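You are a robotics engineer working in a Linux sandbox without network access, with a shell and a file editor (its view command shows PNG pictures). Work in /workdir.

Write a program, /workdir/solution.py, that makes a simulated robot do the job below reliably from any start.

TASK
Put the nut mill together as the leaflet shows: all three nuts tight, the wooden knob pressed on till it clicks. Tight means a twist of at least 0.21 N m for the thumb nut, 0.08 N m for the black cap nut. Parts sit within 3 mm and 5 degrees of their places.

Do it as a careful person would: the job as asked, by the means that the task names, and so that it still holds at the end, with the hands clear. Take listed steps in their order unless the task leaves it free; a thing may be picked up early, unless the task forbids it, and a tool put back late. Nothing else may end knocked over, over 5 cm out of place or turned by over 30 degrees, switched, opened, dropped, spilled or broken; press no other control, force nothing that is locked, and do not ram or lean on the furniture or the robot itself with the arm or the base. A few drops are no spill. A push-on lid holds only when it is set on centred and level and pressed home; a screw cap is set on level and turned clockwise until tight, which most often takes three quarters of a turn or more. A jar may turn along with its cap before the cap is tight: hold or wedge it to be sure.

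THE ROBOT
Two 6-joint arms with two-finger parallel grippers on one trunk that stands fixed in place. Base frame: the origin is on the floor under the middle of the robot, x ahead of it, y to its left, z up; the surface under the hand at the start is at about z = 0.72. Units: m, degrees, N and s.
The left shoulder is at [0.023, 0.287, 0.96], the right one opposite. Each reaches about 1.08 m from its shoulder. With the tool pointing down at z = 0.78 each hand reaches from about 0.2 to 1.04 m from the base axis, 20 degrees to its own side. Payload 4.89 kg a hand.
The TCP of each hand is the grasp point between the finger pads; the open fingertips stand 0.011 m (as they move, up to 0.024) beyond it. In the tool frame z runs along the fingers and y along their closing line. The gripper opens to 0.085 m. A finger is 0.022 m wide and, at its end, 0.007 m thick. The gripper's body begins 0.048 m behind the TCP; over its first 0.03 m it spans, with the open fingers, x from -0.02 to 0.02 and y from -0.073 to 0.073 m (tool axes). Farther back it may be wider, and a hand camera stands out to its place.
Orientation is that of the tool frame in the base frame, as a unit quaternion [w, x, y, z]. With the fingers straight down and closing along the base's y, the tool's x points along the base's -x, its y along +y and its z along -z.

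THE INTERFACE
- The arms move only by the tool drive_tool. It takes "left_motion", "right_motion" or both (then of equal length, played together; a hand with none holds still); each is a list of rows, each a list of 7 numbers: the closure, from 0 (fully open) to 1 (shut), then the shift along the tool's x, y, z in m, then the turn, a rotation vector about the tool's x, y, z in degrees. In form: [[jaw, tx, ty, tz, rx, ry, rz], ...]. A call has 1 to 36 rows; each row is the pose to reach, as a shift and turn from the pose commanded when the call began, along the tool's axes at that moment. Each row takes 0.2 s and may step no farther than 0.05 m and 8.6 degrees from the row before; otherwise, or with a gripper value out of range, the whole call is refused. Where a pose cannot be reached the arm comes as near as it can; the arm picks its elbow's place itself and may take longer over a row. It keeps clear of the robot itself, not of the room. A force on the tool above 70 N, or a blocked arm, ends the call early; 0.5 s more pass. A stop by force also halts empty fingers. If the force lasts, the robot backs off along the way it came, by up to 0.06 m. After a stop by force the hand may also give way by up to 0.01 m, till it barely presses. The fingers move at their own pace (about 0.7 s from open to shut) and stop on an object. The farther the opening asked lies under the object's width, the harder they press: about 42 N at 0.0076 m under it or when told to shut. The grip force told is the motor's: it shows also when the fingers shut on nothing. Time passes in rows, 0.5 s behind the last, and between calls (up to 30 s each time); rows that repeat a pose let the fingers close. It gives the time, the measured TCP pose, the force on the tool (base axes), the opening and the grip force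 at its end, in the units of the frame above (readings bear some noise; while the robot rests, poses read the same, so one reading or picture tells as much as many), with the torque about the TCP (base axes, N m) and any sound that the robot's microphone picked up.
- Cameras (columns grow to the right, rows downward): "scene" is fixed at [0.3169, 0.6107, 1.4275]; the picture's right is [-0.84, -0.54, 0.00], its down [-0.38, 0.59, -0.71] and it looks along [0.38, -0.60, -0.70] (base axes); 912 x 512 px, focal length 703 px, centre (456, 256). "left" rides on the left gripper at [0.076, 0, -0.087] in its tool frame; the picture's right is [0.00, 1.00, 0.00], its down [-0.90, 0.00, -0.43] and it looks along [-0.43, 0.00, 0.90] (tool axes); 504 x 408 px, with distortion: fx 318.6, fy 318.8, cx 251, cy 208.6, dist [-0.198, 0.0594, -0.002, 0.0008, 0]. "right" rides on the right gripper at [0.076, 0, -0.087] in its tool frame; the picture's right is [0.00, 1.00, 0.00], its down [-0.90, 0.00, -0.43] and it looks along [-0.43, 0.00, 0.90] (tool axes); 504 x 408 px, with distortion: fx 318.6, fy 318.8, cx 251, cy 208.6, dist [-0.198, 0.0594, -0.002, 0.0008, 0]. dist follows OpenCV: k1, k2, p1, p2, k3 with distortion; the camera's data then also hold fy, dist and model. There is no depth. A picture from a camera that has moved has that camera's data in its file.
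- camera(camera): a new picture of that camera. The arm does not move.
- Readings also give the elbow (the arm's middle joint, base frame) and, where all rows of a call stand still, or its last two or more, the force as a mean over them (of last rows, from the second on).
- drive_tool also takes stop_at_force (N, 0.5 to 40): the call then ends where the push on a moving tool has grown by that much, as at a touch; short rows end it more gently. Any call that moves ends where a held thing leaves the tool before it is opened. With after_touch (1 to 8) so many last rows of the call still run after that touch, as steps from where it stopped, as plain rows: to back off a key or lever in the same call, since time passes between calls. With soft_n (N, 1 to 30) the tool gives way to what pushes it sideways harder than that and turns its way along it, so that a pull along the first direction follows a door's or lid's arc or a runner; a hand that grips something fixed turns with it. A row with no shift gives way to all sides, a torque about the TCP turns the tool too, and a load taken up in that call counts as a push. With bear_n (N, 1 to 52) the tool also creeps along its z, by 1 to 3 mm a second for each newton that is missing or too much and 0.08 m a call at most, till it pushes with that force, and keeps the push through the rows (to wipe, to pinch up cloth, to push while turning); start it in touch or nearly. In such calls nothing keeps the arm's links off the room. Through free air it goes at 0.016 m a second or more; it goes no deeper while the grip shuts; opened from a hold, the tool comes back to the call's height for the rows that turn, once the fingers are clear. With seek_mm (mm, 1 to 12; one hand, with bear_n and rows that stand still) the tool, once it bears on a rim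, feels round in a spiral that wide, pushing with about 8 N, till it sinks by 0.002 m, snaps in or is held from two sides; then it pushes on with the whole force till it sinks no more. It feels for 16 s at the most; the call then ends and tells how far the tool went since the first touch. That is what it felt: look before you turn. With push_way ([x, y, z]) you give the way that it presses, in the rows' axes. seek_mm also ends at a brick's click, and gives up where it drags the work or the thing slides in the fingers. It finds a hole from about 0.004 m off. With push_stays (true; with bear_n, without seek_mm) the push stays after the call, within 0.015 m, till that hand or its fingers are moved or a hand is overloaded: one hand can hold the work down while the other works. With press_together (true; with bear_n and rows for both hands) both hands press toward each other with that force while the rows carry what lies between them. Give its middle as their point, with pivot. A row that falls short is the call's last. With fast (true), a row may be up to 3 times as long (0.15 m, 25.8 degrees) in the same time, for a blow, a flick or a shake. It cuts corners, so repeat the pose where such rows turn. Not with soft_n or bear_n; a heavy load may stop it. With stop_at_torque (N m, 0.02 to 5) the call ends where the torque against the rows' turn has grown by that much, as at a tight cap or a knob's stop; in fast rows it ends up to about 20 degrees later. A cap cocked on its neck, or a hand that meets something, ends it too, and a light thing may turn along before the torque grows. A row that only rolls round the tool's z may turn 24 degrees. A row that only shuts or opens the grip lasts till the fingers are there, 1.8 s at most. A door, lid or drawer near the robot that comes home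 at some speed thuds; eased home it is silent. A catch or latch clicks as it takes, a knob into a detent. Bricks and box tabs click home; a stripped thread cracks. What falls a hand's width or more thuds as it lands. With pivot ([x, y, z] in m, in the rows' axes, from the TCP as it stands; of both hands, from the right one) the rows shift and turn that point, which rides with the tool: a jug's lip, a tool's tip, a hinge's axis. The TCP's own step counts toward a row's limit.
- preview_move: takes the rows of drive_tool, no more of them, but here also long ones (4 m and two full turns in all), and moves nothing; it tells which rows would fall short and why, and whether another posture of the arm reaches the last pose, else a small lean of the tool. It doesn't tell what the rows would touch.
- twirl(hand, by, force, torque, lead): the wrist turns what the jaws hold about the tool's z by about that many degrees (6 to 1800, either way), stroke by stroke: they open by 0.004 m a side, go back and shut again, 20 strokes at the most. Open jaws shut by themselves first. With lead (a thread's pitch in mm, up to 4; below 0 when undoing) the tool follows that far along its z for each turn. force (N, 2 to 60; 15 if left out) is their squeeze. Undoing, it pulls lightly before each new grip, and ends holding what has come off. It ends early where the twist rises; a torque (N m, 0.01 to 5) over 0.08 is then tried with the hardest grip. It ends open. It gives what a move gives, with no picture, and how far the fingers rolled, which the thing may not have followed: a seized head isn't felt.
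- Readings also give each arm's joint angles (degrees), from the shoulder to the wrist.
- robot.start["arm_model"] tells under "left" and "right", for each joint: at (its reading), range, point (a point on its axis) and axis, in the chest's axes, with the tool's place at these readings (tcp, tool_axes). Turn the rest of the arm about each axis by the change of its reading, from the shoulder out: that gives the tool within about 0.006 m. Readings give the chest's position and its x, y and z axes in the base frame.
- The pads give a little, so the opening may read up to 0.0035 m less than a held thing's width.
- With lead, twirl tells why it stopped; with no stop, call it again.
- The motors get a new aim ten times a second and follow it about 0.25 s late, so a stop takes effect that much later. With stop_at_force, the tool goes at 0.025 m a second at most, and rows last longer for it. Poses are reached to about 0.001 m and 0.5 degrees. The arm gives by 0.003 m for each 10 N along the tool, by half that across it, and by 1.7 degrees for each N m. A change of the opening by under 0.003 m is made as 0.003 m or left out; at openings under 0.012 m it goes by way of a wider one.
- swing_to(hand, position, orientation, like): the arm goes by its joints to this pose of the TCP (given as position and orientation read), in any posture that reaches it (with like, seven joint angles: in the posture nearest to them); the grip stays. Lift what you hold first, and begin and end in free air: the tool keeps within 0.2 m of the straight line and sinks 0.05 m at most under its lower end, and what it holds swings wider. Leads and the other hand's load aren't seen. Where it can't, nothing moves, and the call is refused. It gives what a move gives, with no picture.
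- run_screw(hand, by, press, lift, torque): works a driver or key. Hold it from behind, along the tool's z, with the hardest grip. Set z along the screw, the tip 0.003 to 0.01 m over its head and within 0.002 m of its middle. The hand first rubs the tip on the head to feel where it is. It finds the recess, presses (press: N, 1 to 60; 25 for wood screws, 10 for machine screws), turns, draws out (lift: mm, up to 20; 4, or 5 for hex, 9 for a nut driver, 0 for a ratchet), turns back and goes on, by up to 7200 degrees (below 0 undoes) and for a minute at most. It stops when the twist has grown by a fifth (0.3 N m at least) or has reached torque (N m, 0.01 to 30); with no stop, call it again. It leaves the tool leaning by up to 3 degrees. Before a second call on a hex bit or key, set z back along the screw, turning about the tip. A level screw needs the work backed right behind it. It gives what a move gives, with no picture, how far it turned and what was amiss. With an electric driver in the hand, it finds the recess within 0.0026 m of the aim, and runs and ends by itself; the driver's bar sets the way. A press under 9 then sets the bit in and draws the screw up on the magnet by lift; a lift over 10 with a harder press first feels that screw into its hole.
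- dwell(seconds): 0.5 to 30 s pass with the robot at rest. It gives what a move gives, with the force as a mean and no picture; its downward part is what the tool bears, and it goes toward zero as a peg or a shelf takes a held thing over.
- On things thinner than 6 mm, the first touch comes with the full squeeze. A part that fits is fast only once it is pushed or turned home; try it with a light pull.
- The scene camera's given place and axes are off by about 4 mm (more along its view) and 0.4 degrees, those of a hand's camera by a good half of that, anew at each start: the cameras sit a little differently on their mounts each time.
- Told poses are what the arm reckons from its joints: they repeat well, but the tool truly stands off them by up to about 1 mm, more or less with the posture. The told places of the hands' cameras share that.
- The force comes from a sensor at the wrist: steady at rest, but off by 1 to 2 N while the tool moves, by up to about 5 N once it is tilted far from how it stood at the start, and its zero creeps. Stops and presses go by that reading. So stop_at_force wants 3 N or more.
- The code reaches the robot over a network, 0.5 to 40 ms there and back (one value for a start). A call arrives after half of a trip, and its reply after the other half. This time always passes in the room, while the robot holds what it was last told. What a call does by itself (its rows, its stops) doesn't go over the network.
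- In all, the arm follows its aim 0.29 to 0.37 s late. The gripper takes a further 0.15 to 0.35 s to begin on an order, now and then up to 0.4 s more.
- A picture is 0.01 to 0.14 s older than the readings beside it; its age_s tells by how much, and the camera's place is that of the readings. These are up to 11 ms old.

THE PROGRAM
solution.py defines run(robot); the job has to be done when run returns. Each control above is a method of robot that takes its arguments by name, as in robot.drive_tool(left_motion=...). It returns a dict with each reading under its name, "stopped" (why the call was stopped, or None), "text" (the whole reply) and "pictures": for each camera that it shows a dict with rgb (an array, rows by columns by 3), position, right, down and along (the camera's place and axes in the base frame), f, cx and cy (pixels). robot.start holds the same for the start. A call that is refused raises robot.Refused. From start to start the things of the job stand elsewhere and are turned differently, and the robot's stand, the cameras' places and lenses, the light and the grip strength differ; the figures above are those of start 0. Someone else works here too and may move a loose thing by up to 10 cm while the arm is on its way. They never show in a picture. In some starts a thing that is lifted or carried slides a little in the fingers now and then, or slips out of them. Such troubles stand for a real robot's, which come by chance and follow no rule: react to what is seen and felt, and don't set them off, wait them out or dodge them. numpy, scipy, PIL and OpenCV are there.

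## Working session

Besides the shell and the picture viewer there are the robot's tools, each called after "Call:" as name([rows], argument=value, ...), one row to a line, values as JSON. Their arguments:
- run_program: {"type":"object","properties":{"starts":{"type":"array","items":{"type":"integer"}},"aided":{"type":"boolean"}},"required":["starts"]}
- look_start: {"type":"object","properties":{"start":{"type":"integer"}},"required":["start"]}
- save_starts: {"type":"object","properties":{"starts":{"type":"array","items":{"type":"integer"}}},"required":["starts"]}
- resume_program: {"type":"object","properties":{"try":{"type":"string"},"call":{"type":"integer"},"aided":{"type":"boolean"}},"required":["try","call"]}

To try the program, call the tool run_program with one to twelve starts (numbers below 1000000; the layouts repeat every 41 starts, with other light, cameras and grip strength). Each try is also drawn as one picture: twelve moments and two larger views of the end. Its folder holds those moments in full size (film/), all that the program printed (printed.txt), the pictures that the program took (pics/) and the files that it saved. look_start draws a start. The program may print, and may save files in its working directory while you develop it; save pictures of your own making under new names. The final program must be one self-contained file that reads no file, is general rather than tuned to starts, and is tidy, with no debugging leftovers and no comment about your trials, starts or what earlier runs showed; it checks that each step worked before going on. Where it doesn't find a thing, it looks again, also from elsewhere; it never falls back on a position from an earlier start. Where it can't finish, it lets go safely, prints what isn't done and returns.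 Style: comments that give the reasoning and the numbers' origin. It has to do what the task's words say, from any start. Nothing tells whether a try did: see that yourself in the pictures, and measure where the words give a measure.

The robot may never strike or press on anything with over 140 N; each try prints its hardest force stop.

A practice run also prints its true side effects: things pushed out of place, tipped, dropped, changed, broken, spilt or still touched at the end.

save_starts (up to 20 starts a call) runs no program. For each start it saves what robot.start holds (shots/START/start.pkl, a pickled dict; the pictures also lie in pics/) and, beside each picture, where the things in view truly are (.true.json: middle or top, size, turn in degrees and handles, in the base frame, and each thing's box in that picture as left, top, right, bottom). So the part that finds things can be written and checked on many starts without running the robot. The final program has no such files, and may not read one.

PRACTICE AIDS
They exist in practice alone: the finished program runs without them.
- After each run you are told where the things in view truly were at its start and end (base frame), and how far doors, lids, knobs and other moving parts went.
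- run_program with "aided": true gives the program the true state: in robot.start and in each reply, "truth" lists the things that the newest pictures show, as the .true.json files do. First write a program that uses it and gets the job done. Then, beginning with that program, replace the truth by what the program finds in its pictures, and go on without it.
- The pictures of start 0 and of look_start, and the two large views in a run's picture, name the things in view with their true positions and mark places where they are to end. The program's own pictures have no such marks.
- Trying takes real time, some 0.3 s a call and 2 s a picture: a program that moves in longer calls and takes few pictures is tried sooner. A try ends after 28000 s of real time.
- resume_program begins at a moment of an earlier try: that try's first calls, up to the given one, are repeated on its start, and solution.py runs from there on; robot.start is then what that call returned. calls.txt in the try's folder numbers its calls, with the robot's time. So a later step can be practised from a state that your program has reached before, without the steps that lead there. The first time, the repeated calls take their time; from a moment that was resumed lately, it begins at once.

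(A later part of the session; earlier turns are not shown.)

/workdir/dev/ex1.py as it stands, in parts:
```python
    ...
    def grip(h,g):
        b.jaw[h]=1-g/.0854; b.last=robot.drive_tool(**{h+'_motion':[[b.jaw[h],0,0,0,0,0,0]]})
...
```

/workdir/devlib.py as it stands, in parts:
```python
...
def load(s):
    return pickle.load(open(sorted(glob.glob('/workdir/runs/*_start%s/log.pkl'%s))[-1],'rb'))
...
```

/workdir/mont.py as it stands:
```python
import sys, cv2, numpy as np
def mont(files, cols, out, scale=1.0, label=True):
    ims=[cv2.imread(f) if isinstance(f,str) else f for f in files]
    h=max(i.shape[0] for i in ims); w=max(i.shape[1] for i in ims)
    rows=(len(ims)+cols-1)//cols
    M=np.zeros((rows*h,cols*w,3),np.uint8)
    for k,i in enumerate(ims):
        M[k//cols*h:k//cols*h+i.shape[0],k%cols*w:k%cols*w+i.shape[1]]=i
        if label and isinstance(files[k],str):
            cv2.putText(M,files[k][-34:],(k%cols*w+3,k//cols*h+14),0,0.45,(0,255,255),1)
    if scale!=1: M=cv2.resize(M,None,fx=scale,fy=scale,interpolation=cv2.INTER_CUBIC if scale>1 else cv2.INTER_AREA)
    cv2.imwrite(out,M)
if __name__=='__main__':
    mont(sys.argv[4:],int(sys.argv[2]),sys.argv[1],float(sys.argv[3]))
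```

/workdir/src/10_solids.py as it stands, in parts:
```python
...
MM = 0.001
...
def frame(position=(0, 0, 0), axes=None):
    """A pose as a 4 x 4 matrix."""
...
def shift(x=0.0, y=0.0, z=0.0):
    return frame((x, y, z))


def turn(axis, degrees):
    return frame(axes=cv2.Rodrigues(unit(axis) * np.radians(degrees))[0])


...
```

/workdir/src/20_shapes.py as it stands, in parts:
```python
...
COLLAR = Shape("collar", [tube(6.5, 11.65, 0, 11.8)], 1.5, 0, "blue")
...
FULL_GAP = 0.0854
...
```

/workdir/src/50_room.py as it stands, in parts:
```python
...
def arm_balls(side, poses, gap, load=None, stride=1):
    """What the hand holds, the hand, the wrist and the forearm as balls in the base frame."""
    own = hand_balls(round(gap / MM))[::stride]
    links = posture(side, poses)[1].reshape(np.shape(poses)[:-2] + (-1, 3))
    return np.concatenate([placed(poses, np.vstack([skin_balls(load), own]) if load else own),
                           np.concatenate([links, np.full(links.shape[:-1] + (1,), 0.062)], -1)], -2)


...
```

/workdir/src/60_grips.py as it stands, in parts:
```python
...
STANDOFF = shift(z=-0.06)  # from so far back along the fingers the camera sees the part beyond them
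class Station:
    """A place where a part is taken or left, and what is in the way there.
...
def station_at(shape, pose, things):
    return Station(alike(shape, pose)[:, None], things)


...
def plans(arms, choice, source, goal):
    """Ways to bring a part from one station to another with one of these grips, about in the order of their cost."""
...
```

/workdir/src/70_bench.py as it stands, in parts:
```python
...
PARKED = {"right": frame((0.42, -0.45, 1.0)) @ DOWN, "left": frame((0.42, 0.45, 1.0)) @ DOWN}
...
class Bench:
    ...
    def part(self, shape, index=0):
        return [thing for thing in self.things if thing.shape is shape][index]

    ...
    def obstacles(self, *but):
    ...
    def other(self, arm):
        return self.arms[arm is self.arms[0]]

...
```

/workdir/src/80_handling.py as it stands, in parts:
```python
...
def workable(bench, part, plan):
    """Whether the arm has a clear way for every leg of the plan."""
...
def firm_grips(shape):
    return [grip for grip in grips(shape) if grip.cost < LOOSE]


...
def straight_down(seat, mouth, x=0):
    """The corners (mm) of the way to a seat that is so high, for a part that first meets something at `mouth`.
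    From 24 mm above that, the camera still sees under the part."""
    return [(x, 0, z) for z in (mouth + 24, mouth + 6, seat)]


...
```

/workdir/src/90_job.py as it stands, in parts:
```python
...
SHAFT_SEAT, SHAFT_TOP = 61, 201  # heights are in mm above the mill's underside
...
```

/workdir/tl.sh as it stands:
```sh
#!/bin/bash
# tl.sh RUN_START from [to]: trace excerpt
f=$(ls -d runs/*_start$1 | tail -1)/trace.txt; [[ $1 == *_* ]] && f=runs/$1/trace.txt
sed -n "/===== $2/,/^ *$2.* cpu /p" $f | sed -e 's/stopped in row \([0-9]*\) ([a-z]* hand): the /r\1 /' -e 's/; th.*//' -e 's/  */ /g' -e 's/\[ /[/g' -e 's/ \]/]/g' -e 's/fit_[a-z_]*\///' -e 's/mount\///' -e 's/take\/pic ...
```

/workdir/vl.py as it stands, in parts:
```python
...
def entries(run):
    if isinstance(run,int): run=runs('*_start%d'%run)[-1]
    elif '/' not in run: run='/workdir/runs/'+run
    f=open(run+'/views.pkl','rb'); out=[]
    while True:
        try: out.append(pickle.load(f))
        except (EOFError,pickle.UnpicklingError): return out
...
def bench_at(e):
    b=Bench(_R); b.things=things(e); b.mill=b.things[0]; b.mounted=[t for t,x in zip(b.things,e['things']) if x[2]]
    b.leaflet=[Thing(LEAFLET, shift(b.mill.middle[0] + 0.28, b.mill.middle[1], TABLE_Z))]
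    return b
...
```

```bash
cd /workdir && ls runs/*/views.pkl; ./tl.sh 232 "grinding shaft" 200 | head -90
```

```text
runs/020_start56/views.pkl
runs/020_start58/views.pkl
runs/020_start60/views.pkl
runs/020_start61/views.pkl
runs/020_start66/views.pkl
runs/021_start104/views.pkl
runs/021_start120/views.pkl
runs/021_start121/views.pkl
runs/021_start82/views.pkl
runs/021_start88/views.pkl
runs/021_start92/views.pkl
runs/021_start96/views.pkl
runs/022_start163/views.pkl
runs/023_start172/views.pkl
runs/023_start173/views.pkl
runs/023_start177/views.pkl
runs/023_start191/views.pkl
runs/023_start192/views.pkl
runs/023_start194/views.pkl
runs/023_start196/views.pkl
runs/023_start197/views.pkl
runs/023_start198/views.pkl
runs/023_start199/views.pkl
runs/023_start200/views.pkl
runs/024_start213/views.pkl
runs/024_start214/views.pkl
runs/024_start234/views.pkl
runs/024_start240/views.pkl
===== grinding shaft
 302.2 l [-388.7 -103.5 148.4] off [-0.3 0.1 0.6] 0.3d F [0.5 0.1 0.3] Mz 0.01 gap 16.1 locate/look_closely/close_views/look_at 
 304.3 l [-388.9 -103.6 148.2] off [-0.3 0.2 0.1] 0.2d F [0.4 -0.1 0.5] Mz 0.01 gap 85.1 locate/look_closely/close_views/look_at/set_jaws 
 307.1 l [-282.8 -101. 128.8] off [-0.3 -0.2 1.2] 0.3d F [1.2 1.5 1.7] Mz 0.15 gap 85.1 locate/look_closely/close_views/look_at 
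 settle grinding shaft [36, 37] score 0.38 [-359.8 -87. 16.2] ERR [0.1 0.5 0.3] tilt 91/91
 PLAN grinding shaft left cost 4.4/2.7 width 12 lean 46 -> 45 grip [-19.4 0. 91.]
 322.1 l [-347.1 -24.1 77.] off [0. 0.3 -0.1] 0.2d F [3.2 0.9 1.5] Mz 0.22 gap 24.0 pick/go 
 fit grinding shaft pick [38] score 0.31 moved [-0.1 -0.2 0.] 0.0d ERR [0. 0.2 0.3] tilt 91/91
 325.4 l [-355.7 -66.5 35.2] off [-0.2 0.4 -0.1] 0.2d F [3.6 0.5 1.1] Mz 0.18 gap 24.0 pick/close_in 
 326.9 l [-355.7 -66.5 35.3] off [-0.2 0.4 0.] 0.1d F [3.5 1.1 1.1] Mz 0.21 gap 12.1 pick/set_jaws 
 load grinding shaft 39 score 0.29 moved [0.1 0.4 0.1] ERR [0. 0.6 0.3] tilt 91/91
 TEST DROP grinding shaft from 51
 328.4 l [-355.3 -66.2 86.1] off [0.2 0. -0.2] 0.1d F [2.9 1.3 -1.2] Mz 0.24 gap 12.1 insert/carry 
 329.7 l [-355.4 -66.3 86.3] off [-0. 0.1 0.1] 0.0d F [3.1 1.1 0.6] Mz 0.21 gap 18.0 insert/carry/set_jaws 
 331.1 l [-355.4 -66.3 86.3] off [-0. 0.1 0.1] 0.0d F [3. 0.9 0.9] Mz 0.19 gap 0.0 insert/carry/set_jaws 
TROUBLE test drop of the grinding shaft insert/carry
 332.4 l [-355.4 -66.3 86.3] off [-0. 0. 0.] 0.0d F [3.2 1.2 0.3] Mz 0.23 gap 24.0 recover/let_go/set_jaws 
 333.9 l [-346.8 -24.8 128.2] off [-0.6 0.2 0.1] 0.1d F [1.9 1.4 0.5] Mz 0.22 gap 24.0 recover/let_go/back_off 
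 337.3 l [-630.3 -306.5 280.8] off [-1.1 -0.8 -1.1] 0.3d F [0.4 0.4 0.5] Mz 0.02 gap 24.0 check_mill/look_at/park/go 
 340.2 r [-0.1 -69. 292.6] off [0. 0.3 -0.4] 0.4d F [-0.6 0.3 -0.2] Mz 0.02 gap 85.1 check_mill/look_at 
 fit mill body refit_mill [40] score 0.50 moved [-0.5 -0.2 -0.1] 0.1d ERR [0.3 -0.3 -0.3] tilt 0/0
 343.4 r [268.7 -304.2 277.9] off [-0.5 0.4 -0.7] 0.3d F [-1.4 -0.1 0.9] Mz 0.01 gap 85.1 locate/guesses/review/overview/look_at/park/go 
 346.7 l [-300.2 -57.6 251.5] off [-0.6 0.1 -0.7] 0.4d F [1.1 1.2 1.4] Mz 0.14 gap 24.0 locate/guesses/review/overview/look_at 
 348.4 l [-300.3 -57.1 251.7] off [0.2 0.2 -0.2] 0.1d F [1.3 1.3 1.4] Mz 0.15 gap 84.7 locate/guesses/review/overview/look_at/set_jaws 
 351.9 l [-379.5 -180. 243.1] off [0.1 0.8 0.7] 0.2d F [0.6 -0.5 0.1] Mz -0.01 gap 84.7 locate/guesses/review/overview/look_at 
 355.8 l [-484.2 -93.2 192.7] off [0.1 -0.1 -0.2] 0.2d F [0.5 -1.9 -1.5] Mz -0.03 gap 84.7 locate/guesses/review/overview/look_at 
 360.2 l [-379.2 -12.9 217.6] off [-0.3 -0. -0.1] 0.3d F [2.3 0.6 0.] Mz -0.02 gap 84.7 locate/guesses/review/overview/look_at 
 365.2 l [-392.4 -70.9 248.8] off [0.2 0.1 0.2] 0.1d F [0.7 0.9 0.6] Mz 0.06 gap 84.7 locate/guesses/review/overview/look_at 
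 369.6 l [-284.9 -183.9 194.3] off [0.2 0.4 0.3] 0.2d F [0.3 0.4 1.5] Mz 0.02 gap 84.7 locate/guesses/review/overview/look_at 
 found grinding shaft score 0.34 [635.2 145. 735.2] yaw -96 ERR [0.2 0. 0.2] tilt 91/92
 374.1 l [-271.4 -152.8 122.8] off [0.5 -0.5 0.3] 0.4d F [-0.4 0.1 1.3] Mz -0.01 gap 84.7 locate/look_closely/close_views/look_at 
 376.7 l [-363.2 -103.8 146.5] off [-0.1 -0.5 0.3] 0.2d F [-0.2 -0.7 0.] Mz 0.03 gap 84.7 locate/look_closely/close_views/look_at 
 settle grinding shaft [47, 48] score 0.32 [-327. -89.6 16.] ERR [0.4 -0.4 0.2] tilt 91/92
 settle grinding shaft [47, 48] score 0.32 [-326.9 -89.6 16.2] ERR [0.4 -0.5 0.4] tilt 92/92
 found grinding shaft score 0.32 [635.4 144.5 735.4] yaw -106 ERR [0.4 -0.5 0.4] tilt 92/92
 PLAN grinding shaft left cost 4.8/2.9 width 12 lean 31 -> 60 grip [-21.6 0. 105.6]
 388.2 l [-332.6 -22.2 88.1] off [0.5 -0.1 -0.2] 0.3d F [2.5 0.7 0.8] Mz 0.07 gap 23.5 pick/go 
 fit grinding shaft pick [49] score 0.29 moved [0.1 1. 0.] 0.0d ERR [0.5 0.5 0.2] tilt 91/92
 391.5 l [-330.8 -53.7 37.1] off [-0.1 -0.3 0.2] 0.2d F [1.8 0.7 1.] Mz 0.07 gap 23.5 pick/close_in 
 392.8 l [-330.8 -53.6 36.7] off [0. -0.3 -0.2] 0.2d F [2.2 0.4 1.1] Mz 0.06 gap 12.1 pick/set_jaws 
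 load grinding shaft 50 score 0.29 moved [-0.3 0.2 -0.9] ERR [1.2 0.8 0.8] tilt 92/92
 400.8 l [0.1 -21.8 254.9] off [-0.2 0.2 0.5] 0.2d F [-0.9 -1.3 -1.6] Mz 0.17 gap 12.1 insert/carry/carry/go 
 reload grinding shaft 51 score 0.13/0.17 moved [0. 0. 0.] 0.0d ERR [-15.9 0.5 -3.1] tilt 0/30
 fit mill body refit_mill [51] score 0.38 moved [0.5 0.7 0.1] 0.2d ERR [0.8 0.3 -0.2] tilt 0/0
 406.6 l [0.6 -22.4 199.9] off [-0.8 -0.2 36.5] 0.2d F [-2.1 -1.1 -1.4] Mz 0.12 gap 12.1 insert/slide STOP r23 force on the tool 
 412.4 l [0. -22.7 172.5] off [-0.3 0.5 -27.4] 7.4d F [-0.2 -1.9 0.7] Mz 0.24 gap 12.1 insert/slide/press STOP stopped in row 3 (left hand): it sank and bears again, or is held from two sides
 413.6 l [0.7 -21.7 173.3] off [1. -0.7 9.9] 1.7d F [-1.4 -1.6 -0.5] Mz 0.21 gap 12.1 insert/slide STOP r3 force on the tool 
 431.0 l [1. -21.8 164.6] off [-0.1 -0.3 -8.7] 3.1d F [-1.2 -4. 7.4] Mz 0.09 gap 12.1 insert/slide/press {'the left tool went since the first touch': '[-0.0003, -0.0002, -0.0082]'}
 431.9 l [-0.2 -21.8 165.6] off [0. 1.2 2.2] 0.3d F [-0.7 1.9 9.7] Mz 0.32 gap 12.1 insert/slide 
 reload grinding shaft 52 score 0.07/0.13 moved [0. 0. 0.] 0.0d ERR [-30.4 1.1 -25.3] tilt 0/80
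 438.1 l [0.7 -20.3 247.3] off [1.5 0.3 -4.6] 1.0d F [-1. -1.1 -2.1] Mz 0.14 gap 12.1 insert/slide 
 439.5 l [0.6 -21. 252.6] off [0.6 -0.3 -1.8] 0.9d F [-0.9 -1.7 -2.3] Mz 0.22 gap 12.1 insert/carry/carry/go 
 reload grinding shaft 53 score 0.05/0.11 moved [0. 0. 0.] 0.0d ERR [-30.9 0.5 -25.5] tilt 0/80
 fit mill body refit_mill [53] score 0.40 moved [-0. -0.3 0.1] 0.0d ERR [0.8 0. -0.1] tilt 0/0
 448.2 l [0.2 -20.5 162.7] off [1.1 0.4 -0.7] 0.2d F [-0.9 -1.3 -0.9] Mz 0.17 gap 12.1 insert/slide 
 449.6 l [0.3 -20.6 162.8] off [1. 0.3 -0.6] 0.1d F [-0.9 -1.6 0.2] Mz 0.21 gap 24.4 let_go/set_jaws 
 451.3 l [0.9 -73.5 191.5] off [0.2 -0. -0.4] 0.0d F [-0.6 -1. -0.2] Mz 0.14 gap 24.4 let_go/back_off 
 fit mill body refit_mill [54] score 0.46 moved [-0.2 0.3 0.] 0.1d ERR [0.6 0.3 -0.1] tilt 0/0
 best grinding shaft shown [54] score 0.14 moved [5.1 2. 0.2] 30.3d ERR [-135.4 -1.5 88.7] tilt 5/56
 458.0 l [-629.2 -308.1 283.2] off [1.2 0.5 1.4] 0.3d F [0.2 -0.2 0.5] Mz 0.02 gap 24.4 sits/close_views/look_at/park/go 
 461.1 r [-0.6 -19.4 240.7] off [-0.2 0.4 -1.] 0.2d F [-0.9 -0.7 0.1] Mz 0.02 gap 85.1 sits/close_views/look_at 
 464.4 r [50.6 54.8 215.6] off [0. -0.2 0.5] 0.3d F [-0.3 -0.1 -1.4] Mz 0.01 gap 85.1 sits/close_views/look_at 
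 best grinding shaft shown [55, 56] score 0.07 moved [4.6 5.6 1.4] 60.2d ERR [-135.8 2.1 89.9] tilt 6/56
TROUBLE the grinding shaft doesn't sit right mount
 470.3 r [109.1 32.1 272.6] off [-0.1 -0.4 -0.1] 0.3d F [-0.8 -1.1 -0.5] Mz -0.11 gap 85.1 check_mill/look_at 
 fit mill body refit_mill [57] score 0.44 moved [-0.2 -0.7 -0.] 0.3d ERR [0.4 -0.4 -0.1] tilt 0/0
 472.1 r [68.4 32.7 239.8] off [-0.3 0.3 -0.4] 0.2d F [0. -1. -0.6] Mz -0.03 gap 85.1 locate/look_closely/close_views/look_at 
 475.0 r [-21.3 -22. 260.4] off [-0.2 0.1 0.2] 0.3d F [-1.1 -0.9 -0.6] Mz 0.00 gap 85.1 locate/look_closely/close_views/look_at 
 settle grinding shaft [58, 59] score 0.08 [-2.5 4. 128.2] ERR [-136.6 -1.7 85.7] tilt 6/56
 settle grinding shaft [58, 59] score 0.03 [44.3 -13.6 58.7] ERR [-154.3 -48.7 16.4] tilt 87/56
 settle grinding shaft [58, 59] score 0.08 [19.6 -47.7 32.4] ERR [-188.4 -24.1 -10.] tilt 103/56
 found grinding shaft score 0.08 [676.6 -202.1 753.] yaw 15 ERR [-188.4 -24.1 -10.] tilt 103/56
 484.8 r [-31.2 -17.5 255.9] off [0.4 -0.2 -0.5] 0.3d F [-0.3 -0.5 -0.1] Mz -0.03 gap 85.1 locate/guesses/review/overview/look_at 
 487.9 r [20.6 -32.4 255.6] off [0.8 -0.2 -0.] 0.3d F [-0.6 -0.3 0.5] Mz -0.03 gap 85.1 locate/guesses/review/overview/look_at 
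 491.5 r [58.3 -49. 215.2] off [-0.5 0. 0.1] 0.3d F [-0.2 -0.4 0.6] Mz 0.05 gap 85.1 locate/guesses/review/overview/look_at 
 495.8 r [46. 71.9 212.1] off [-0.2 -0.1 -0.1] 0.1d F [0.3 -0.7 -1.4] Mz -0.02 gap 85.1 locate/guesses/review/overview/look_at 
 501.3 r [-0.1 -32.7 245.9] off [0.3 -0.2 -0.7] 0.2d F [-0.6 -0.1 0.8] Mz 0.01 gap 85.1 locate/guesses/review/overview/look_at 
 505.1 r [-55. -60.4 213.8] off [0.3 0.3 0.3] 0.1d F [-0.9 0. 0.7] Mz 0.08 gap 85.1 locate/guesses/review/overview/look_at 
 found grinding shaft score 0.20 [702.4 -268.8 742.1] yaw -144 ERR [-162.6 -90.8 -20.9] tilt 91/56
 522.6 r [88.5 -91.4 138.3] off [-0.9 -0.4 0.3] 0.2d F [-1. 0.5 2.] Mz 0.04 gap 85.1 locate/look_closely/close_views/look_at 
 526.4 r [89.7 15.5 151.5] off [0.1 -0. -0.] 0.4d F [-0.9 -0.4 0.2] Mz 0.00 gap 85.1 locate/look_closely/close_views/look_at 
 settle grinding shaft [66, 67] score 0.22 [83.4 -22.3 23.9] ERR [-163.1 -88. -18.3] tilt 89/56
 settle grinding shaft [66, 67] score 0.22 [86.3 5.3 33.5] ERR [-135.5 -90.9 -8.7] tilt 95/56
 found grinding shaft score 0.22 [729.5 -268.9 754.3] yaw 141 ERR [-135.5 -90.9 -8.7] tilt 95/56
 found grinding shaft score 0.13 [898.4 -292.8 741.1] yaw 4 ERR [33.4 -114.8 -21.9] tilt 81/56
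 558.5 r [136.4 188.6 152.3] off [-0.2 0.4 0.2] 0.2d F [-0.5 -0.3 1.1] Mz 0.00 gap 85.1 locate/look_closely/close_views/look_at 
 561.8 r [37.9 178.4 135.6] off [0.6 0.5 0.5] 0.2d F [-1.5 0.8 -0.8] Mz 0.11 gap 85.1 locate/look_closely/close_views/look_at 
 settle grinding shaft [68, 69] score 0.09 [111.2 172.5 19.3] ERR [31.6 -116.1 -22.8] tilt 85/56
 settle grinding shaft [68, 69] score 0.19 [122.8 187.2 18.7] ERR [46.4 -127.7 -23.3] tilt 85/56
 settle grinding shaft [68, 69] score 0.18 [62. 183.4 10.] ERR [42.7 -67. -32.2] tilt 96/56
```

View /workdir/runs/024_start232/film.png

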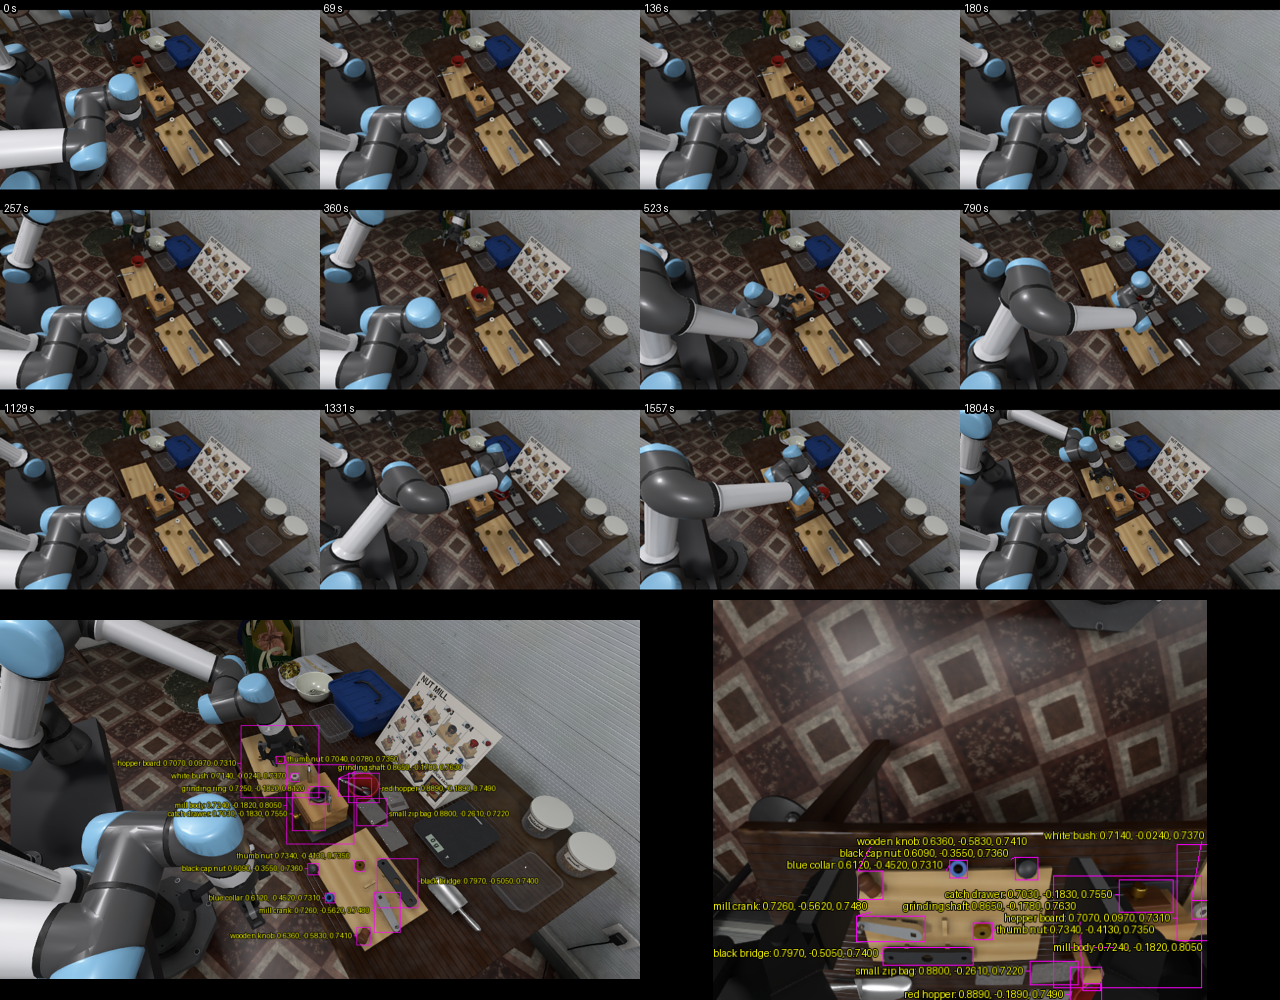

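```bash
cd /workdir && grep -H "reload" runs/02[1-4]*/trace.txt | sed 's/runs\///; s/_start/ /; s/\/trace.txt: */ /' | awk '{for(i=1;i<=NF;i++) if($i=="score"){split($(i+1),a,"/"); if(a[1]<0.2) print}}' | cut -c1-150; echo; grep -h "reload" runs/02[1-4]*/trace.txt | wc -l; echo; for f in runs/02[1-4]*/trace.txt; do grep -h "PLAN grinding shaft\|reload grinding shaft" $f | sed 's/  */ /g' | sed 's/grinding shaft//; s/width 12//' | tr '\n' ' ' | cut -c1-260; echo; done | grep . | sed 's/ERR[^t]*//g; s/moved[^]]*]//g'
```

```text
021 121 reload collar 81 score 0.02/0.62 moved [ 0.2  0.  -3.3] 1.5d ERR [-0.2  0.2  0.2] tilt 1/0
021 85 reload drawer 26 score 0.14/0.21 moved [ 0.1 -0.6  6.3] 1.3d ERR [-0.3 -1.  -1.9] tilt 2/1
021 89 reload grinding ring 37 score 0.08/0.42 moved [-0.5  0.1 -2.4] 1.7d ERR [-0.4  0.5  1.6] tilt 2/1
021 89 reload grinding shaft 57 score 0.05/0.07 moved [0. 0. 0.] 0.0d ERR [-0.3  0.6 -1.8] tilt 1/3
021 96 reload knob 106 score 0.17/0.31 moved [ 0.9 -0.  -2.1] 0.8d ERR [-1.1 -0.6 -1.2] tilt 1/1
022 127 reload knob 131 score 0.15/0.21 moved [-0.4  0.  -0.6] 0.3d ERR [ 0.  -0.1  0.7] tilt 1/2
022 128 reload grinding ring 27 score 0.07/0.40 moved [0.3 0.1 6.4] 8.5d ERR [-0.   0.7  1.1] tilt 1/1
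022 128 reload collar 127 score 0.05/0.52 moved [ 0.3  0.  -3. ] 0.6d ERR [-0.1 -0.6 -0.2] tilt 1/0
022 128 reload cap nut 154 score 0.08/0.34 moved [-0.3  0.1 -1.5] 0.2d ERR [-0.3 -1.   0. ] tilt 0/0
022 141 reload drawer 36 score 0.12/0.18 moved [2.5 0.1 2.3] 16.1d ERR [-1.3  8.7 -4.1] tilt 20/20
022 145 reload bush 134 score 0.19/0.19 moved [-0. -0. -0.] 0.0d ERR [-1.5  0.   0. ] tilt 0/0
022 146 reload bush 88 score 0.05/0.14 moved [0. 0. 0.] 0.0d ERR [1.7 0.1 0. ] tilt 0/3
022 146 reload knob 135 score 0.06/0.16 moved [-1.2  0.6 -0.1] 25.7d ERR [-0.8  1.1 -0.2] tilt 27/4
022 146 reload knob 136 score 0.07/0.13 moved [0. 0. 0.] 0.0d ERR [-0.3  1.1 -4.2] tilt 2/36
023 176 reload knob 140 score 0.13/0.19 moved [0. 0. 0.] 0.0d ERR [-0.8  1.3  0.5] tilt 1/0
023 176 reload knob 141 score 0.18/0.22 moved [-0.1  0.1 -0.1] 0.0d ERR [0.1 1.4 1.5] tilt 2/1
024 214 reload knob 135 score 0.16/0.18 moved [-0.1  0.   0. ] 0.0d ERR [0.6 1.  1.1] tilt 1/1
024 232 reload grinding shaft 51 score 0.13/0.17 moved [0. 0. 0.] 0.0d ERR [-15.9   0.5  -3.1] tilt 0/30
024 232 reload grinding shaft 52 score 0.07/0.13 moved [0. 0. 0.] 0.0d ERR [-30.4   1.1 -25.3] tilt 0/80
024 232 reload grinding shaft 53 score 0.05/0.11 moved [0. 0. 0.] 0.0d ERR [-30.9   0.5 -25.5] tilt 0/80
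024 233 reload grinding shaft 40 score 0.12/0.21 moved [0. 0. 0.] 0.0d ERR [-5.9  4.2 -0.5] tilt 0/29
024 233 reload grinding shaft 41 score 0.12/0.21 moved [0. 0. 0.] 0.0d ERR [-5.3  4.2 -1.1] tilt 0/28
024 233 reload grinding shaft 42 score 0.12/0.23 moved [0. 0. 0.] 0.0d ERR [-5.5  4.1 -2.3] tilt 0/28
024 233 reload knob 158 score 0.07/0.17 moved [0. 0. 0.] 0.0d ERR [ 0.8 -0.1  0.1] tilt 1/5
024 233 reload knob 159 score 0.04/0.13 moved [0. 0. 0.] 0.0d ERR [ 1.8  0.8 -1.3] tilt 2/12
024 233 reload knob 160 score 0.04/0.16 moved [0. 0. 0.] 0.0d ERR [ 2.   1.4 -0.7] tilt 2/12
024 233 reload knob 161 score 0.03/0.08 moved [0. 0. 0.] 0.0d ERR [ 1.9  1.5 -4. ] tilt 3/11
024 233 reload knob 162 score 0.04/0.09 moved [0. 0. 0.] 0.0d ERR [ 2.   1.5 -3.2] tilt 3/12
024 233 reload knob 163 score 0.03/0.07 moved [0. 0. 0.] 0.0d ERR [ 1.6  1.3 -5.5] tilt 3/8
024 233 reload knob 170 score 0.16/0.18 moved [ 0.  -0.1 -0. ] 0.0d ERR [ 0.1 -0.1  0.7] tilt 1/1
024 233 reload knob 171 score 0.13/0.21 moved [-0.9  0.2 -0.6] 1.3d ERR [ 0.  -0.3  1.1] tilt 1/3
024 237 reload knob 180 score 0.05/0.15 moved [0. 0. 0.] 0.0d ERR [ 0.3  1.  -2.2] tilt 2/16
024 237 reload knob 181 score 0.06/0.24 moved [-1.7  0.2 -2.8] 0.1d ERR [0.8 0.8 1.3] tilt 2/16
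024 237 reload knob 182 score 0.14/0.17 moved [0. 0. 0.] 0.0d ERR [-0.   1.   1.3] tilt 3/11
024 237 reload knob 183 score 0.17/0.23 moved [0.2 0.3 0.1] 0.0d ERR [-0.2  0.5  1.4] tilt 3/11
024 237 reload knob 184 score 0.18/0.19 moved [0.2 0.3 0.1] 0.0d ERR [0.3 0.9 0.7] tilt 3/11
024 239 reload collar 96 score 0.03/0.56 moved [-0.1  0.  -2.9] 1.3d ERR [-0.   0.2 -0.1] tilt 1/0
024 239 reload crank 122 score 0.13/0.40 moved [ 1.2 -0.1  1.5] 17.1d ERR [-0.3 -2.7  3.7] tilt 17/18

496

 PLAN  left cost 2.2/1.5  lean 17 -> 9 grip [19.2 0. 48.6]  PLAN  left cost 7.0/4.9  lean 40 -> 60 grip [-23.4 0. 96.6]  reload  54 score 0.22/0.29  2.6d tilt 2/2 
 PLAN  left cost 5.8/3.8  lean 52 -> 45 grip [-20.9 0. 92.4]  reload  165 score 0.36/0.37  1.2d tilt 2/2 
 PLAN  right cost 5.4/3.4  lean 53 -> 45 grip [19.4 0. 91. ]  reload  43 score 0.34/0.38  0.7d tilt 1/0 
 PLAN  left cost 1.7/0.9  lean 7 -> 9 grip [16.3 0. 49.4]  PLAN  right cost 3.4/1.7  lean 51 -> 45 grip [-17.3 0. 88.8]  reload  43 score 0.32/0.32  0.1d tilt 0/0 
 PLAN  left cost 3.1/1.2  lean 61 -> 30 grip [-14.4 0. 83. ]  reload  39 score 0.25/0.28  0.8d tilt 1/2 
 PLAN  left cost 3.8/1.9  lean 46 -> 45 grip [-18.4 0. 89.9]  reload  45 score 0.28/0.29  0.3d tilt 0/0 
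 PLAN  right cost 1.7/1.2  lean 1 -> 6 grip [-18.5 0. 54. ]  PLAN  left cost 3.1/1.7  lean 50 -> 45 grip [-17.3 0. 88.8]  PLAN  left cost 3.2/1.7  lean 50 -> 45 grip [-17.3 0. 88.8]  reload  63 score 0.28/0.29  0.7d tilt
 PLAN  left cost 4.2/1.9  lean 36 -> 60 grip [-19. 0. 94.1]  reload  56 score 0.22/0.25  2.2d tilt 3/7  reload  57 score 0.05/0.07  0.0d tilt 1/3 
 PLAN  left cost 3.3/1.7  lean 51 -> 45 grip [-17.3 0. 88.8]  reload  39 score 0.29/0.31  0.6d tilt 1/0 
 PLAN  left cost 3.8/1.9  lean 47 -> 45 grip [18.4 0. 89.9]  reload  39 score 0.33/0.34  0.2d tilt 0/0 
 PLAN  left cost 3.2/1.7  lean 47 -> 45 grip [-17.3 0. 88.8]  PLAN  right cost 2.0/1.2  lean 20 -> 9 grip [-17.8 0. 49. ]  PLAN  left cost 3.5/1.7  lean 51 -> 45 grip [-17.3 0. 88.8]  reload  54 score 0.32/0.34  1.1d 
 PLAN  left cost 1.7/0.9  lean 7 -> 9 grip [-16.3 0. 49.4]  PLAN  left cost 3.1/1.7  lean 51 -> 45 grip [-17.3 0. 88.8]  reload  43 score 0.30/0.30  0.3d tilt 0/1 
 PLAN  right cost 3.7/1.9  lean 46 -> 45 grip [18.4 0. 89.9]  reload  39 score 0.32/0.34  0.3d tilt 0/1 
 PLAN  right cost 1.9/0.8  lean 30 -> 30 grip [10.7 0. 78.6]  reload  77 score 0.31/0.57  1.1d tilt 1/0 
 PLAN  left cost 1.9/0.9  lean 7 -> 9 grip [16.3 0. 49.4]  PLAN  right cost 3.4/1.7  lean 51 -> 45 grip [17.3 0. 88.8]  reload  73 score 0.25/0.29  1.3d tilt 1/1 
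 PLAN  left cost 2.8/1.2  lean 62 -> 30 grip [-14.4 0. 83. ]  reload  71 score 0.22/0.22  1.0d tilt 1/1 
 PLAN  left cost 2.8/1.3  lean 51 -> 45 grip [-17.3 0. 68.8]  reload  149 score 0.30/0.32  0.5d tilt 0/1 
 PLAN  left cost 1.9/1.2  lean 17 -> 9 grip [-17.8 0. 49. ]  PLAN  left cost 3.1/1.7  lean 51 -> 45 grip [-17.3 0. 88.8]  reload  79 score 0.36/0.38  0.9d tilt 1/0 
 PLAN  left cost 1.8/0.8  lean 6 -> 6 grip [-15.5 0. 54. ]  PLAN  left cost 4.0/1.9  lean 36 -> 60 grip [-19. 0. 94.1]  reload  43 score 0.32/0.34  2.5d tilt 3/4 
 PLAN  left cost 6.1/3.8  lean 53 -> 45 grip [-20.9 0. 92.4]  reload  62 score 0.32/0.33  1.0d tilt 1/1 
 PLAN  left cost 1.9/1.2  lean 1 -> 6 grip [18.5 0. 54. ]  PLAN  left cost 1.8/1.2  lean 2 -> 6 grip [18.5 0. 54. ]  PLAN  right cost 3.4/1.7  lean 51 -> 45 grip [-17.3 0. 88.8]  reload  58 score 0.23/0.23  0.6d tilt 0/1
 PLAN  left cost 3.1/1.7  lean 51 -> 45 grip [-17.3 0. 88.8]  reload  50 score 0.24/0.26  0.9d tilt 1/0 
 PLAN  left cost 1.6/0.8  lean 6 -> 6 grip [15.5 0. 54. ]  PLAN  left cost 3.3/1.7  lean 51 -> 45 grip [-17.3 0. 88.8]  reload  46 score 0.31/0.33  0.1d tilt 0/0 
 PLAN  left cost 3.9/1.9  lean 36 -> 60 grip [-19. 0. 94.1]  PLAN  left cost 4.0/1.9  lean 36 -> 60 grip [-19. 0. 94.1]  reload  62 score 0.29/0.31  0.4d tilt 0/1 
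 PLAN  right cost 3.6/1.7  lean 56 -> 45 grip [-17.3 0. 88.8]  reload  40 score 0.27/0.28  1.0d tilt 1/1 
 PLAN  left cost 1.5/0.8  lean 4 -> 6 grip [-15.5 0. 54. ]  PLAN  left cost 3.5/1.7  lean 51 -> 45 grip [-17.3 0. 88.8]  reload  44 score 0.28/0.29  0.7d tilt 1/0 
 PLAN  left cost 4.4/2.7  lean 46 -> 45 grip [-19.4 0. 91. ]  PLAN  left cost 4.8/2.9  lean 31 -> 60 grip [-21.6 0. 105.6]  reload  51 score 0.13/0.17  0.0d tilt 0/30  reload  52 score 0.07/0.13  0.0d 
 PLAN  left cost 3.6/1.7  lean 35 -> 60 grip [-17.4 0. 96.9]  reload  40 score 0.12/0.21  0.0d tilt 0/29  reload  41 score 0.12/0.21  0.0d tilt 0/28  reload  42 score 0.12/0.23 moved [0. 0
 PLAN  left cost 5.8/3.8  lean 52 -> 45 grip [-20.9 0. 92.4]  reload  51 score 0.23/0.36  3.7d tilt 4/6 
 PLAN  right cost 3.9/2.0  lean 51 -> 45 grip [ 17.3 0. 108.8]  reload  40 score 0.30/0.33  2.1d tilt 2/1 
 PLAN  left cost 1.9/0.8  lean 8 -> 6 grip [-15.5 0. 54. ]  PLAN  left cost 3.3/1.7  lean 52 -> 45 grip [-17.3 0. 88.8]  reload  95 score 0.29/0.31  0.4d tilt 0/0 
 PLAN  left cost 2.3/1.0  lean 5 -> 9 grip [-16.3 0. 59.4]  PLAN  left cost 3.2/1.7  lean 51 -> 45 grip [-17.3 0. 88.8]  reload  55 score 0.29/0.31  0.7d tilt 1/0 
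 PLAN  left cost 2.3/0.8  lean 21 -> 21 grip [-16.5 0. 58.2]  PLAN  left cost 3.5/1.7  lean 51 -> 45 grip [-17.3 0. 88.8]  reload  44 score 0.24/0.26  0.2d tilt 0/1 
 PLAN  left cost 4.4/2.4  lean 37 -> 60 grip [-20.3 0. 104.8]  reload  51 score 0.24/0.30  0.4d tilt 0/7  reload  52 score 0.23/0.32  5.0d tilt 5/7 
 PLAN  left cost 3.5/1.6  lean 50 -> 45 grip [-16.6 0. 96.6]  reload  40 score 0.30/0.33  0.5d tilt 1/1 
```

```bash
cd /workdir && ./tl.sh 234 "collar" 220 | head -24; grep -n "out of reach" runs/02[0-4]*/trace.txt | cut -c1-260 | head -20
```

```text
===== collar
 786.8 r [108.8 290.2 80.6] off [-0.8 0.2 -0.1] 0.2d F [-0.2 0.9 0.4] Mz 0.02 gap 38.8 locate/look_closely/close_views/look_at 
 788.5 r [108.8 290.2 80.8] off [-0.4 0.1 0.2] 0.1d F [0. 0.5 0.2] Mz 0.02 gap 85.3 locate/look_closely/close_views/look_at/set_jaws 
 791.7 r [60.4 301.8 58.9] off [0.2 -0.4 -0.2] 0.4d F [-2.7 2. -2.8] Mz -0.01 gap 85.3 locate/look_closely/close_views/look_at 
 settle collar [86, 87] score 0.53 [109.2 291.9 12.3] ERR [0.2 -0.4 0.5] tilt 89/90
 settle collar [86, 87] score 0.57 [109.2 291.8 12.3] ERR [0.2 -0.4 0.5] tilt 91/90
 PLAN collar left cost 3.9/2.0 width 24 lean 59 -> 30 grip [-15.8 0. 21.3]
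 808.9 r [167.9 457.3 282.4] off [-0.2 0.4 0.] 0.3d F [-0.2 0.3 -0.5] Mz 0.01 gap 85.3 pick/go/park/go 
 816.2 l [215.7 202.1 133.4] off [0.9 0.2 -0.3] 0.2d F [2.3 3.1 2.1] Mz -0.44 gap 36.0 pick/go 
 818.2 l [174.9 300. 108.9] off [0. 1.6 49.4] 0.5d F [2.2 3.8 2.8] Mz -0.55 gap 36.0 pick/go {'left hand out of reach, approached as far as the a': 'row 7 (row 7: the arm would meet the other arm; short by 0.025 m and 0.
TROUBLE the left hand didn't get through: left hand out of reach, approached as far as the arm can pick/go
 819.1 l [174.9 299.9 109.] off [50.8 -9.4 -30.6] 0.2d F [2.3 3.9 2.7] Mz -0.57 gap 36.0 recover/back_off {'left hand out of reach, approached as far as the a': 'row 1 (row 1: the arm would meet the other arm; short by 0
 826.3 l [431.8 -313.1 260.8] off [3.7 0.3 0.9] 0.3d F [0.7 0.4 -0.3] Mz -0.01 gap 36.0 check_mill/look_at/park/go 
 827.9 l [466.8 -391.5 280.6] off [2.2 0.3 1.2] 0.3d F [0.1 0.5 -0.2] Mz 0.01 gap 36.0 check_mill/look_at/park/go 
 831.4 r [66.2 21.1 289.8] off [-1.2 0. -0.1] 0.2d F [-0.2 -0.2 0.1] Mz 0.01 gap 85.3 check_mill/look_at 
 fit mill body refit_mill [88] score 0.46 moved [-0.3 -0.3 0.1] 0.2d ERR [-0.2 -0.5 0.5] tilt 1/1
 834.6 r [108.8 290.1 79.2] off [-0.3 0. -0.4] 0.2d F [-0.1 0.2 0.1] Mz 0.01 gap 85.3 locate/look_closely/close_views/look_at 
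 837.8 r [76. 254.4 57.9] off [-0.6 0.5 0.1] 0.4d F [-1.6 2.7 -2.6] Mz 0.33 gap 85.3 locate/look_closely/close_views/look_at 
 settle collar [89, 90] score 0.56 [108.5 291.6 12.4] ERR [0.1 -0.1 0.7] tilt 90/90
 settle collar [89, 90] score 0.55 [108.5 291.6 12.3] ERR [0.1 -0.1 0.6] tilt 90/90
 PLAN collar left cost 4.0/2.0 width 24 lean 60 -> 30 grip [-15.8 0. 21.3]
 853.8 r [166. 457.7 281.4] off [0.1 0. -0.9] 0.0d F [-0.4 0.6 -0.4] Mz 0.01 gap 85.3 pick/go/park/go 
 860.6 l [215.3 202. 132.8] off [1. -0.4 -0.4] 0.3d F [2.1 3.3 2.5] Mz -0.44 gap 36.0 pick/go 
 862.7 l [174.7 298. 109.1] off [0.5 2.6 50.3] 0.9d F [1.9 3.7 2.7] Mz -0.51 gap 36.0 pick/go {'left hand out of reach, approached as far as the a': 'row 7 (row 7: the arm would meet the other arm; short by 0.026 m and 1
runs/024_start234/trace.txt:491: 818.2 l [174.9 300.  108.9] off [ 0.   1.6 49.4] 0.5d F [2.2 3.8 2.8] Mz -0.55 gap 36.0 mount/take/pick/pick/go  {'left hand out of reach, approached as far as the a': 'row 7 (row 7: the arm would meet the other arm; short by 0
runs/024_start234/trace.txt:492:TROUBLE the left hand didn't get through: left hand out of reach, approached as far as the arm can mount/take/pick/pick/go
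runs/024_start234/trace.txt:493: 819.1 l [174.9 299.9 109. ] off [ 50.8  -9.4 -30.6] 0.2d F [2.3 3.9 2.7] Mz -0.57 gap 36.0 recover/back_off  {'left hand out of reach, approached as far as the a': 'row 1 (row 1: the arm would meet the other arm; short by 0.012
runs/024_start234/trace.txt:508: 862.7 l [174.7 298.  109.1] off [ 0.5  2.6 50.3] 0.9d F [1.9 3.7 2.7] Mz -0.51 gap 36.0 mount/take/pick/pick/go  {'left hand out of reach, approached as far as the a': 'row 7 (row 7: the arm would meet the other arm; short by 0
runs/024_start234/trace.txt:509:TROUBLE the left hand didn't get through: left hand out of reach, approached as far as the arm can mount/take/pick/pick/go
runs/024_start234/trace.txt:510: 863.6 l [174.7 297.9 109.1] off [ 50.8 -10.2 -30.3] 0.0d F [2.3 3.6 2.7] Mz -0.51 gap 36.0 recover/back_off  {'left hand out of reach, approached as far as the a': 'row 1 (row 1: the arm would meet the other arm; short by 0.015
runs/024_start234/trace.txt:525: 904.2 l [175.5 296.8 109.3] off [ 0.1  4.2 50.8] 1.1d F [2.2 4.  2.9] Mz -0.57 gap 36.0 mount/take/pick/pick/go  {'left hand out of reach, approached as far as the a': 'row 5 (row 5: the arm would meet the other arm; short by 0
runs/024_start234/trace.txt:526:TROUBLE the left hand didn't get through: left hand out of reach, approached as far as the arm can mount/take/pick/pick/go
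runs/024_start234/trace.txt:527: 905.1 l [176.5 296.5 109.3] off [ 49.8  -9.4 -30.5] 0.2d F [2.3 4.3 2.3] Mz -0.60 gap 36.0 recover/back_off  {'left hand out of reach, approached as far as the a': 'row 1 (row 1: the arm would meet the other arm; short by 0.014
runs/024_start234/trace.txt:542: 940.4 l [176.3 296.2 109.2] off [-0.4  5.6 51.5] 1.4d F [2.7 3.8 3.2] Mz -0.55 gap 36.0 mount/take/pick/pick/go  {'left hand out of reach, approached as far as the a': 'row 5 (row 5: the arm would meet the other arm; short by 0
runs/024_start234/trace.txt:543:TROUBLE the left hand didn't get through: left hand out of reach, approached as far as the arm can mount/take/pick/pick/go
runs/024_start234/trace.txt:545: 941.2 l [176.3 296.  109.1] off [ 50.9  -9.4 -30.5] 0.1d F [2.6 3.8 2.9] Mz -0.54 gap 36.0 recover/back_off  {'left hand out of reach, approached as far as the a': 'row 1 (row 1: the arm would meet the other arm; short by 0.015
```

```bash
cd /workdir && cat > t68.py <<'EOF'
from vl import *
E=entries(234); e=E[88]; b=bench_at(e); part=b.part(COLLAR)
e2=[x for x in E if x['n']>=88][0]
host=b.mill; corners=straight_down(164,SHAFT_TOP); slack=4.5
way = np.array([frame(np.multiply(c, MM)) for c in corners]); ends = np.array([way[0], shift(z=(slack - 1) * MM) @ way[-1]])
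ways=np.array([host.pose @ ends @ turn(Z, 360 * k / 24) for k in range(24)])
things=b.obstacles(part); source,goal=station_at(part.shape,part.pose,things),Station(ways,things)
for plan in itertools.islice(plans(b.arms,firm_grips(COLLAR),source,goal),12):
    t=plan.start@plan.grip.pose; s=t@STANDOFF; o=b.other(plan.arm)
    A=arm_balls(plan.arm.side,shift(z=.05)@s,plan.grip.opening); B=arm_balls(o.side,PARKED[o.side],FULL_GAP)
    D=cdist(A[:,:3],B[:,:3])-A[:,3:]-B[:,3]; i,j=np.unravel_index(D.argmin(),D.shape)
    print(plan.arm.side,'%.1f'%plan.cost,s[:3,3]*1000,s[:3,2].round(2)*100,'gap %.0f'%(D.min()*1000),i-len(A),j-len(B),A[i]*1000,B[j]*1000,bool(workable(b,part,plan)))
print(A[-8:]*1000); print(B[-8:]*1000)
EOF
python t68.py; grep "out of reach" runs/024_start234/trace.txt | head -2 | cut -c150-420; python - <<'EOF'
import pickle
s=pickle.load(open('/workdir/shots/0/start.pkl','rb')); print(s['arm_model']['right'])
EOF
```

```text
left 3.9 [ 467.6 -300.   778.1] [ 84. -16. -51.] gap 80 -11 -596 [ 424.6 -291.8  948.3   31. ] [ 423.1 -394.   992.8    0. ] True
left 4.6 [ 488.  -303.8  801.1] [ 48.  -9. -87.] gap 37 -8 -392 [ 371.6 -281.8 1062.2   62. ] [ 411.6 -374.7 1050.2    3. ] True
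left 4.6 [ 462.9 -299.1  773.9] [ 84. -16. -51.] gap 83 -11 -595 [ 419.9 -290.9  944.1   31. ] [ 420.  -394.   992.8    0. ] True
left 4.6 [ 467.6 -300.   778.1] [ 84. -16. -51.] gap 80 -11 -596 [ 424.6 -291.8  948.3   31. ] [ 423.1 -394.   992.8    0. ] True
left 4.7 [ 465.9 -299.6  779.1] [ 84. -16. -51.] gap 80 -11 -596 [ 422.9 -291.5  949.3   31. ] [ 423.1 -394.   992.8    0. ] True
left 4.7 [ 476.1 -301.6  791. ] [ 69. -13. -72.] gap 80 -8 -341 [ 310.  -270.1 1014.3   62. ] [ 401.  -379.9 1037.8    3. ] True
left 4.7 [ 488.  -303.8  801.1] [ 48.  -9. -87.] gap 37 -8 -392 [ 371.6 -281.8 1062.1   62. ] [ 411.6 -374.7 1050.2    3. ] True
left 4.9 [ 476.  -301.6  791. ] [ 69. -13. -72.] gap 72 -11 -468 [ 465.1 -299.5  968.4   31. ] [ 439.  -381.8 1029.1    3. ] True
left 5.2 [ 468.8 -300.2  780.2] [ 84. -16. -51.] gap 79 -11 -597 [ 425.8 -292.   950.4   31. ] [ 426.3 -394.   992.8    0. ] True
left 5.3 [ 488.  -303.8  801.1] [ 48.  -9. -87.] gap 37 -8 -392 [ 371.6 -281.8 1062.2   62. ] [ 411.6 -374.7 1050.2    3. ] True
left 5.3 [ 462.9 -299.1  773.9] [ 84. -16. -51.] gap 83 -11 -595 [ 419.9 -290.9  944.1   31. ] [ 420.  -394.   992.8    0. ] True
left 5.4 [ 465.9 -299.6  779.1] [ 84. -16. -51.] gap 80 -11 -596 [ 422.9 -291.5  949.3   31. ] [ 423.1 -394.   992.8    0. ] True
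[[ 261.4 -260.9  952.7   62. ]
 [ 229.6 -199.3  880.6   62. ]
 [ 289.1 -168.5  880.6   62. ]
 [ 348.6 -137.7  880.6   62. ]
 [ 330.6 -103.   924.6   62. ]
 [ 312.7  -68.3  968.5   62. ]
 [ 294.7  -33.6 1012.4   62. ]
 [ 276.8    1.1 1056.4   62. ]]
[[ 420.  -450.  1242.    62. ]
 [ 330.5 -405.3 1242.    62. ]
 [ 300.6 -465.3 1242.    62. ]
 [ 270.7 -525.2 1242.    62. ]
 [ 220.6 -500.2 1260.    62. ]
 [ 170.5 -475.2 1278.    62. ]
 [ 120.4 -450.2 1296.    62. ]
 [  70.4 -425.2 1314.    62. ]]
d as far as the a': 'row 7 (row 7: the arm would meet the other arm; short by 0.025 m and 0.0 degrees)'}

{'at': [-9.22, 14.07, 0.0, 92.37, 106.45, 90.22, -9.22], 'range': [[-170.0, 170.0], [-95.0, 112.0], [0.0, 0.0], [2.0, 164.0], [-66.0, 273.0], [-170.0, 170.0], [-175.0, 175.0]], 'point': [[0.06, -0.42, 0.0], [0.0821, -0.2838, 0.0], [0.0821, -0.2838, 0.0], [0.1631, -0.4296, 0.4122], [0.5342, -0.4899, 0.3013], [0.5546, -0.3645, 0.3013], [0.6532, -0.3809, 0.2013]], 'axis': [[0.0, 0.0, 1.0], [0.1602, 0.9871, 0.0], [0.0, 0.0, 0.0], [0.1602, 0.9871, 0.0], [-0.1602, -0.9871, 0.0], [-0.9871, 0.1602, -0.0001], [-0.0005, -0.0038, -1.0]], 'slides': [False, False, False, False, False, False, False], 'tcp': [0.6532, -0.3814, 0.0592], 'tool_axes': [[-1.0, 0.0, 0.0005], [-0.0001, 1.0, -0.0038], [-0.0005, -0.0038, -1.0]]}
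```

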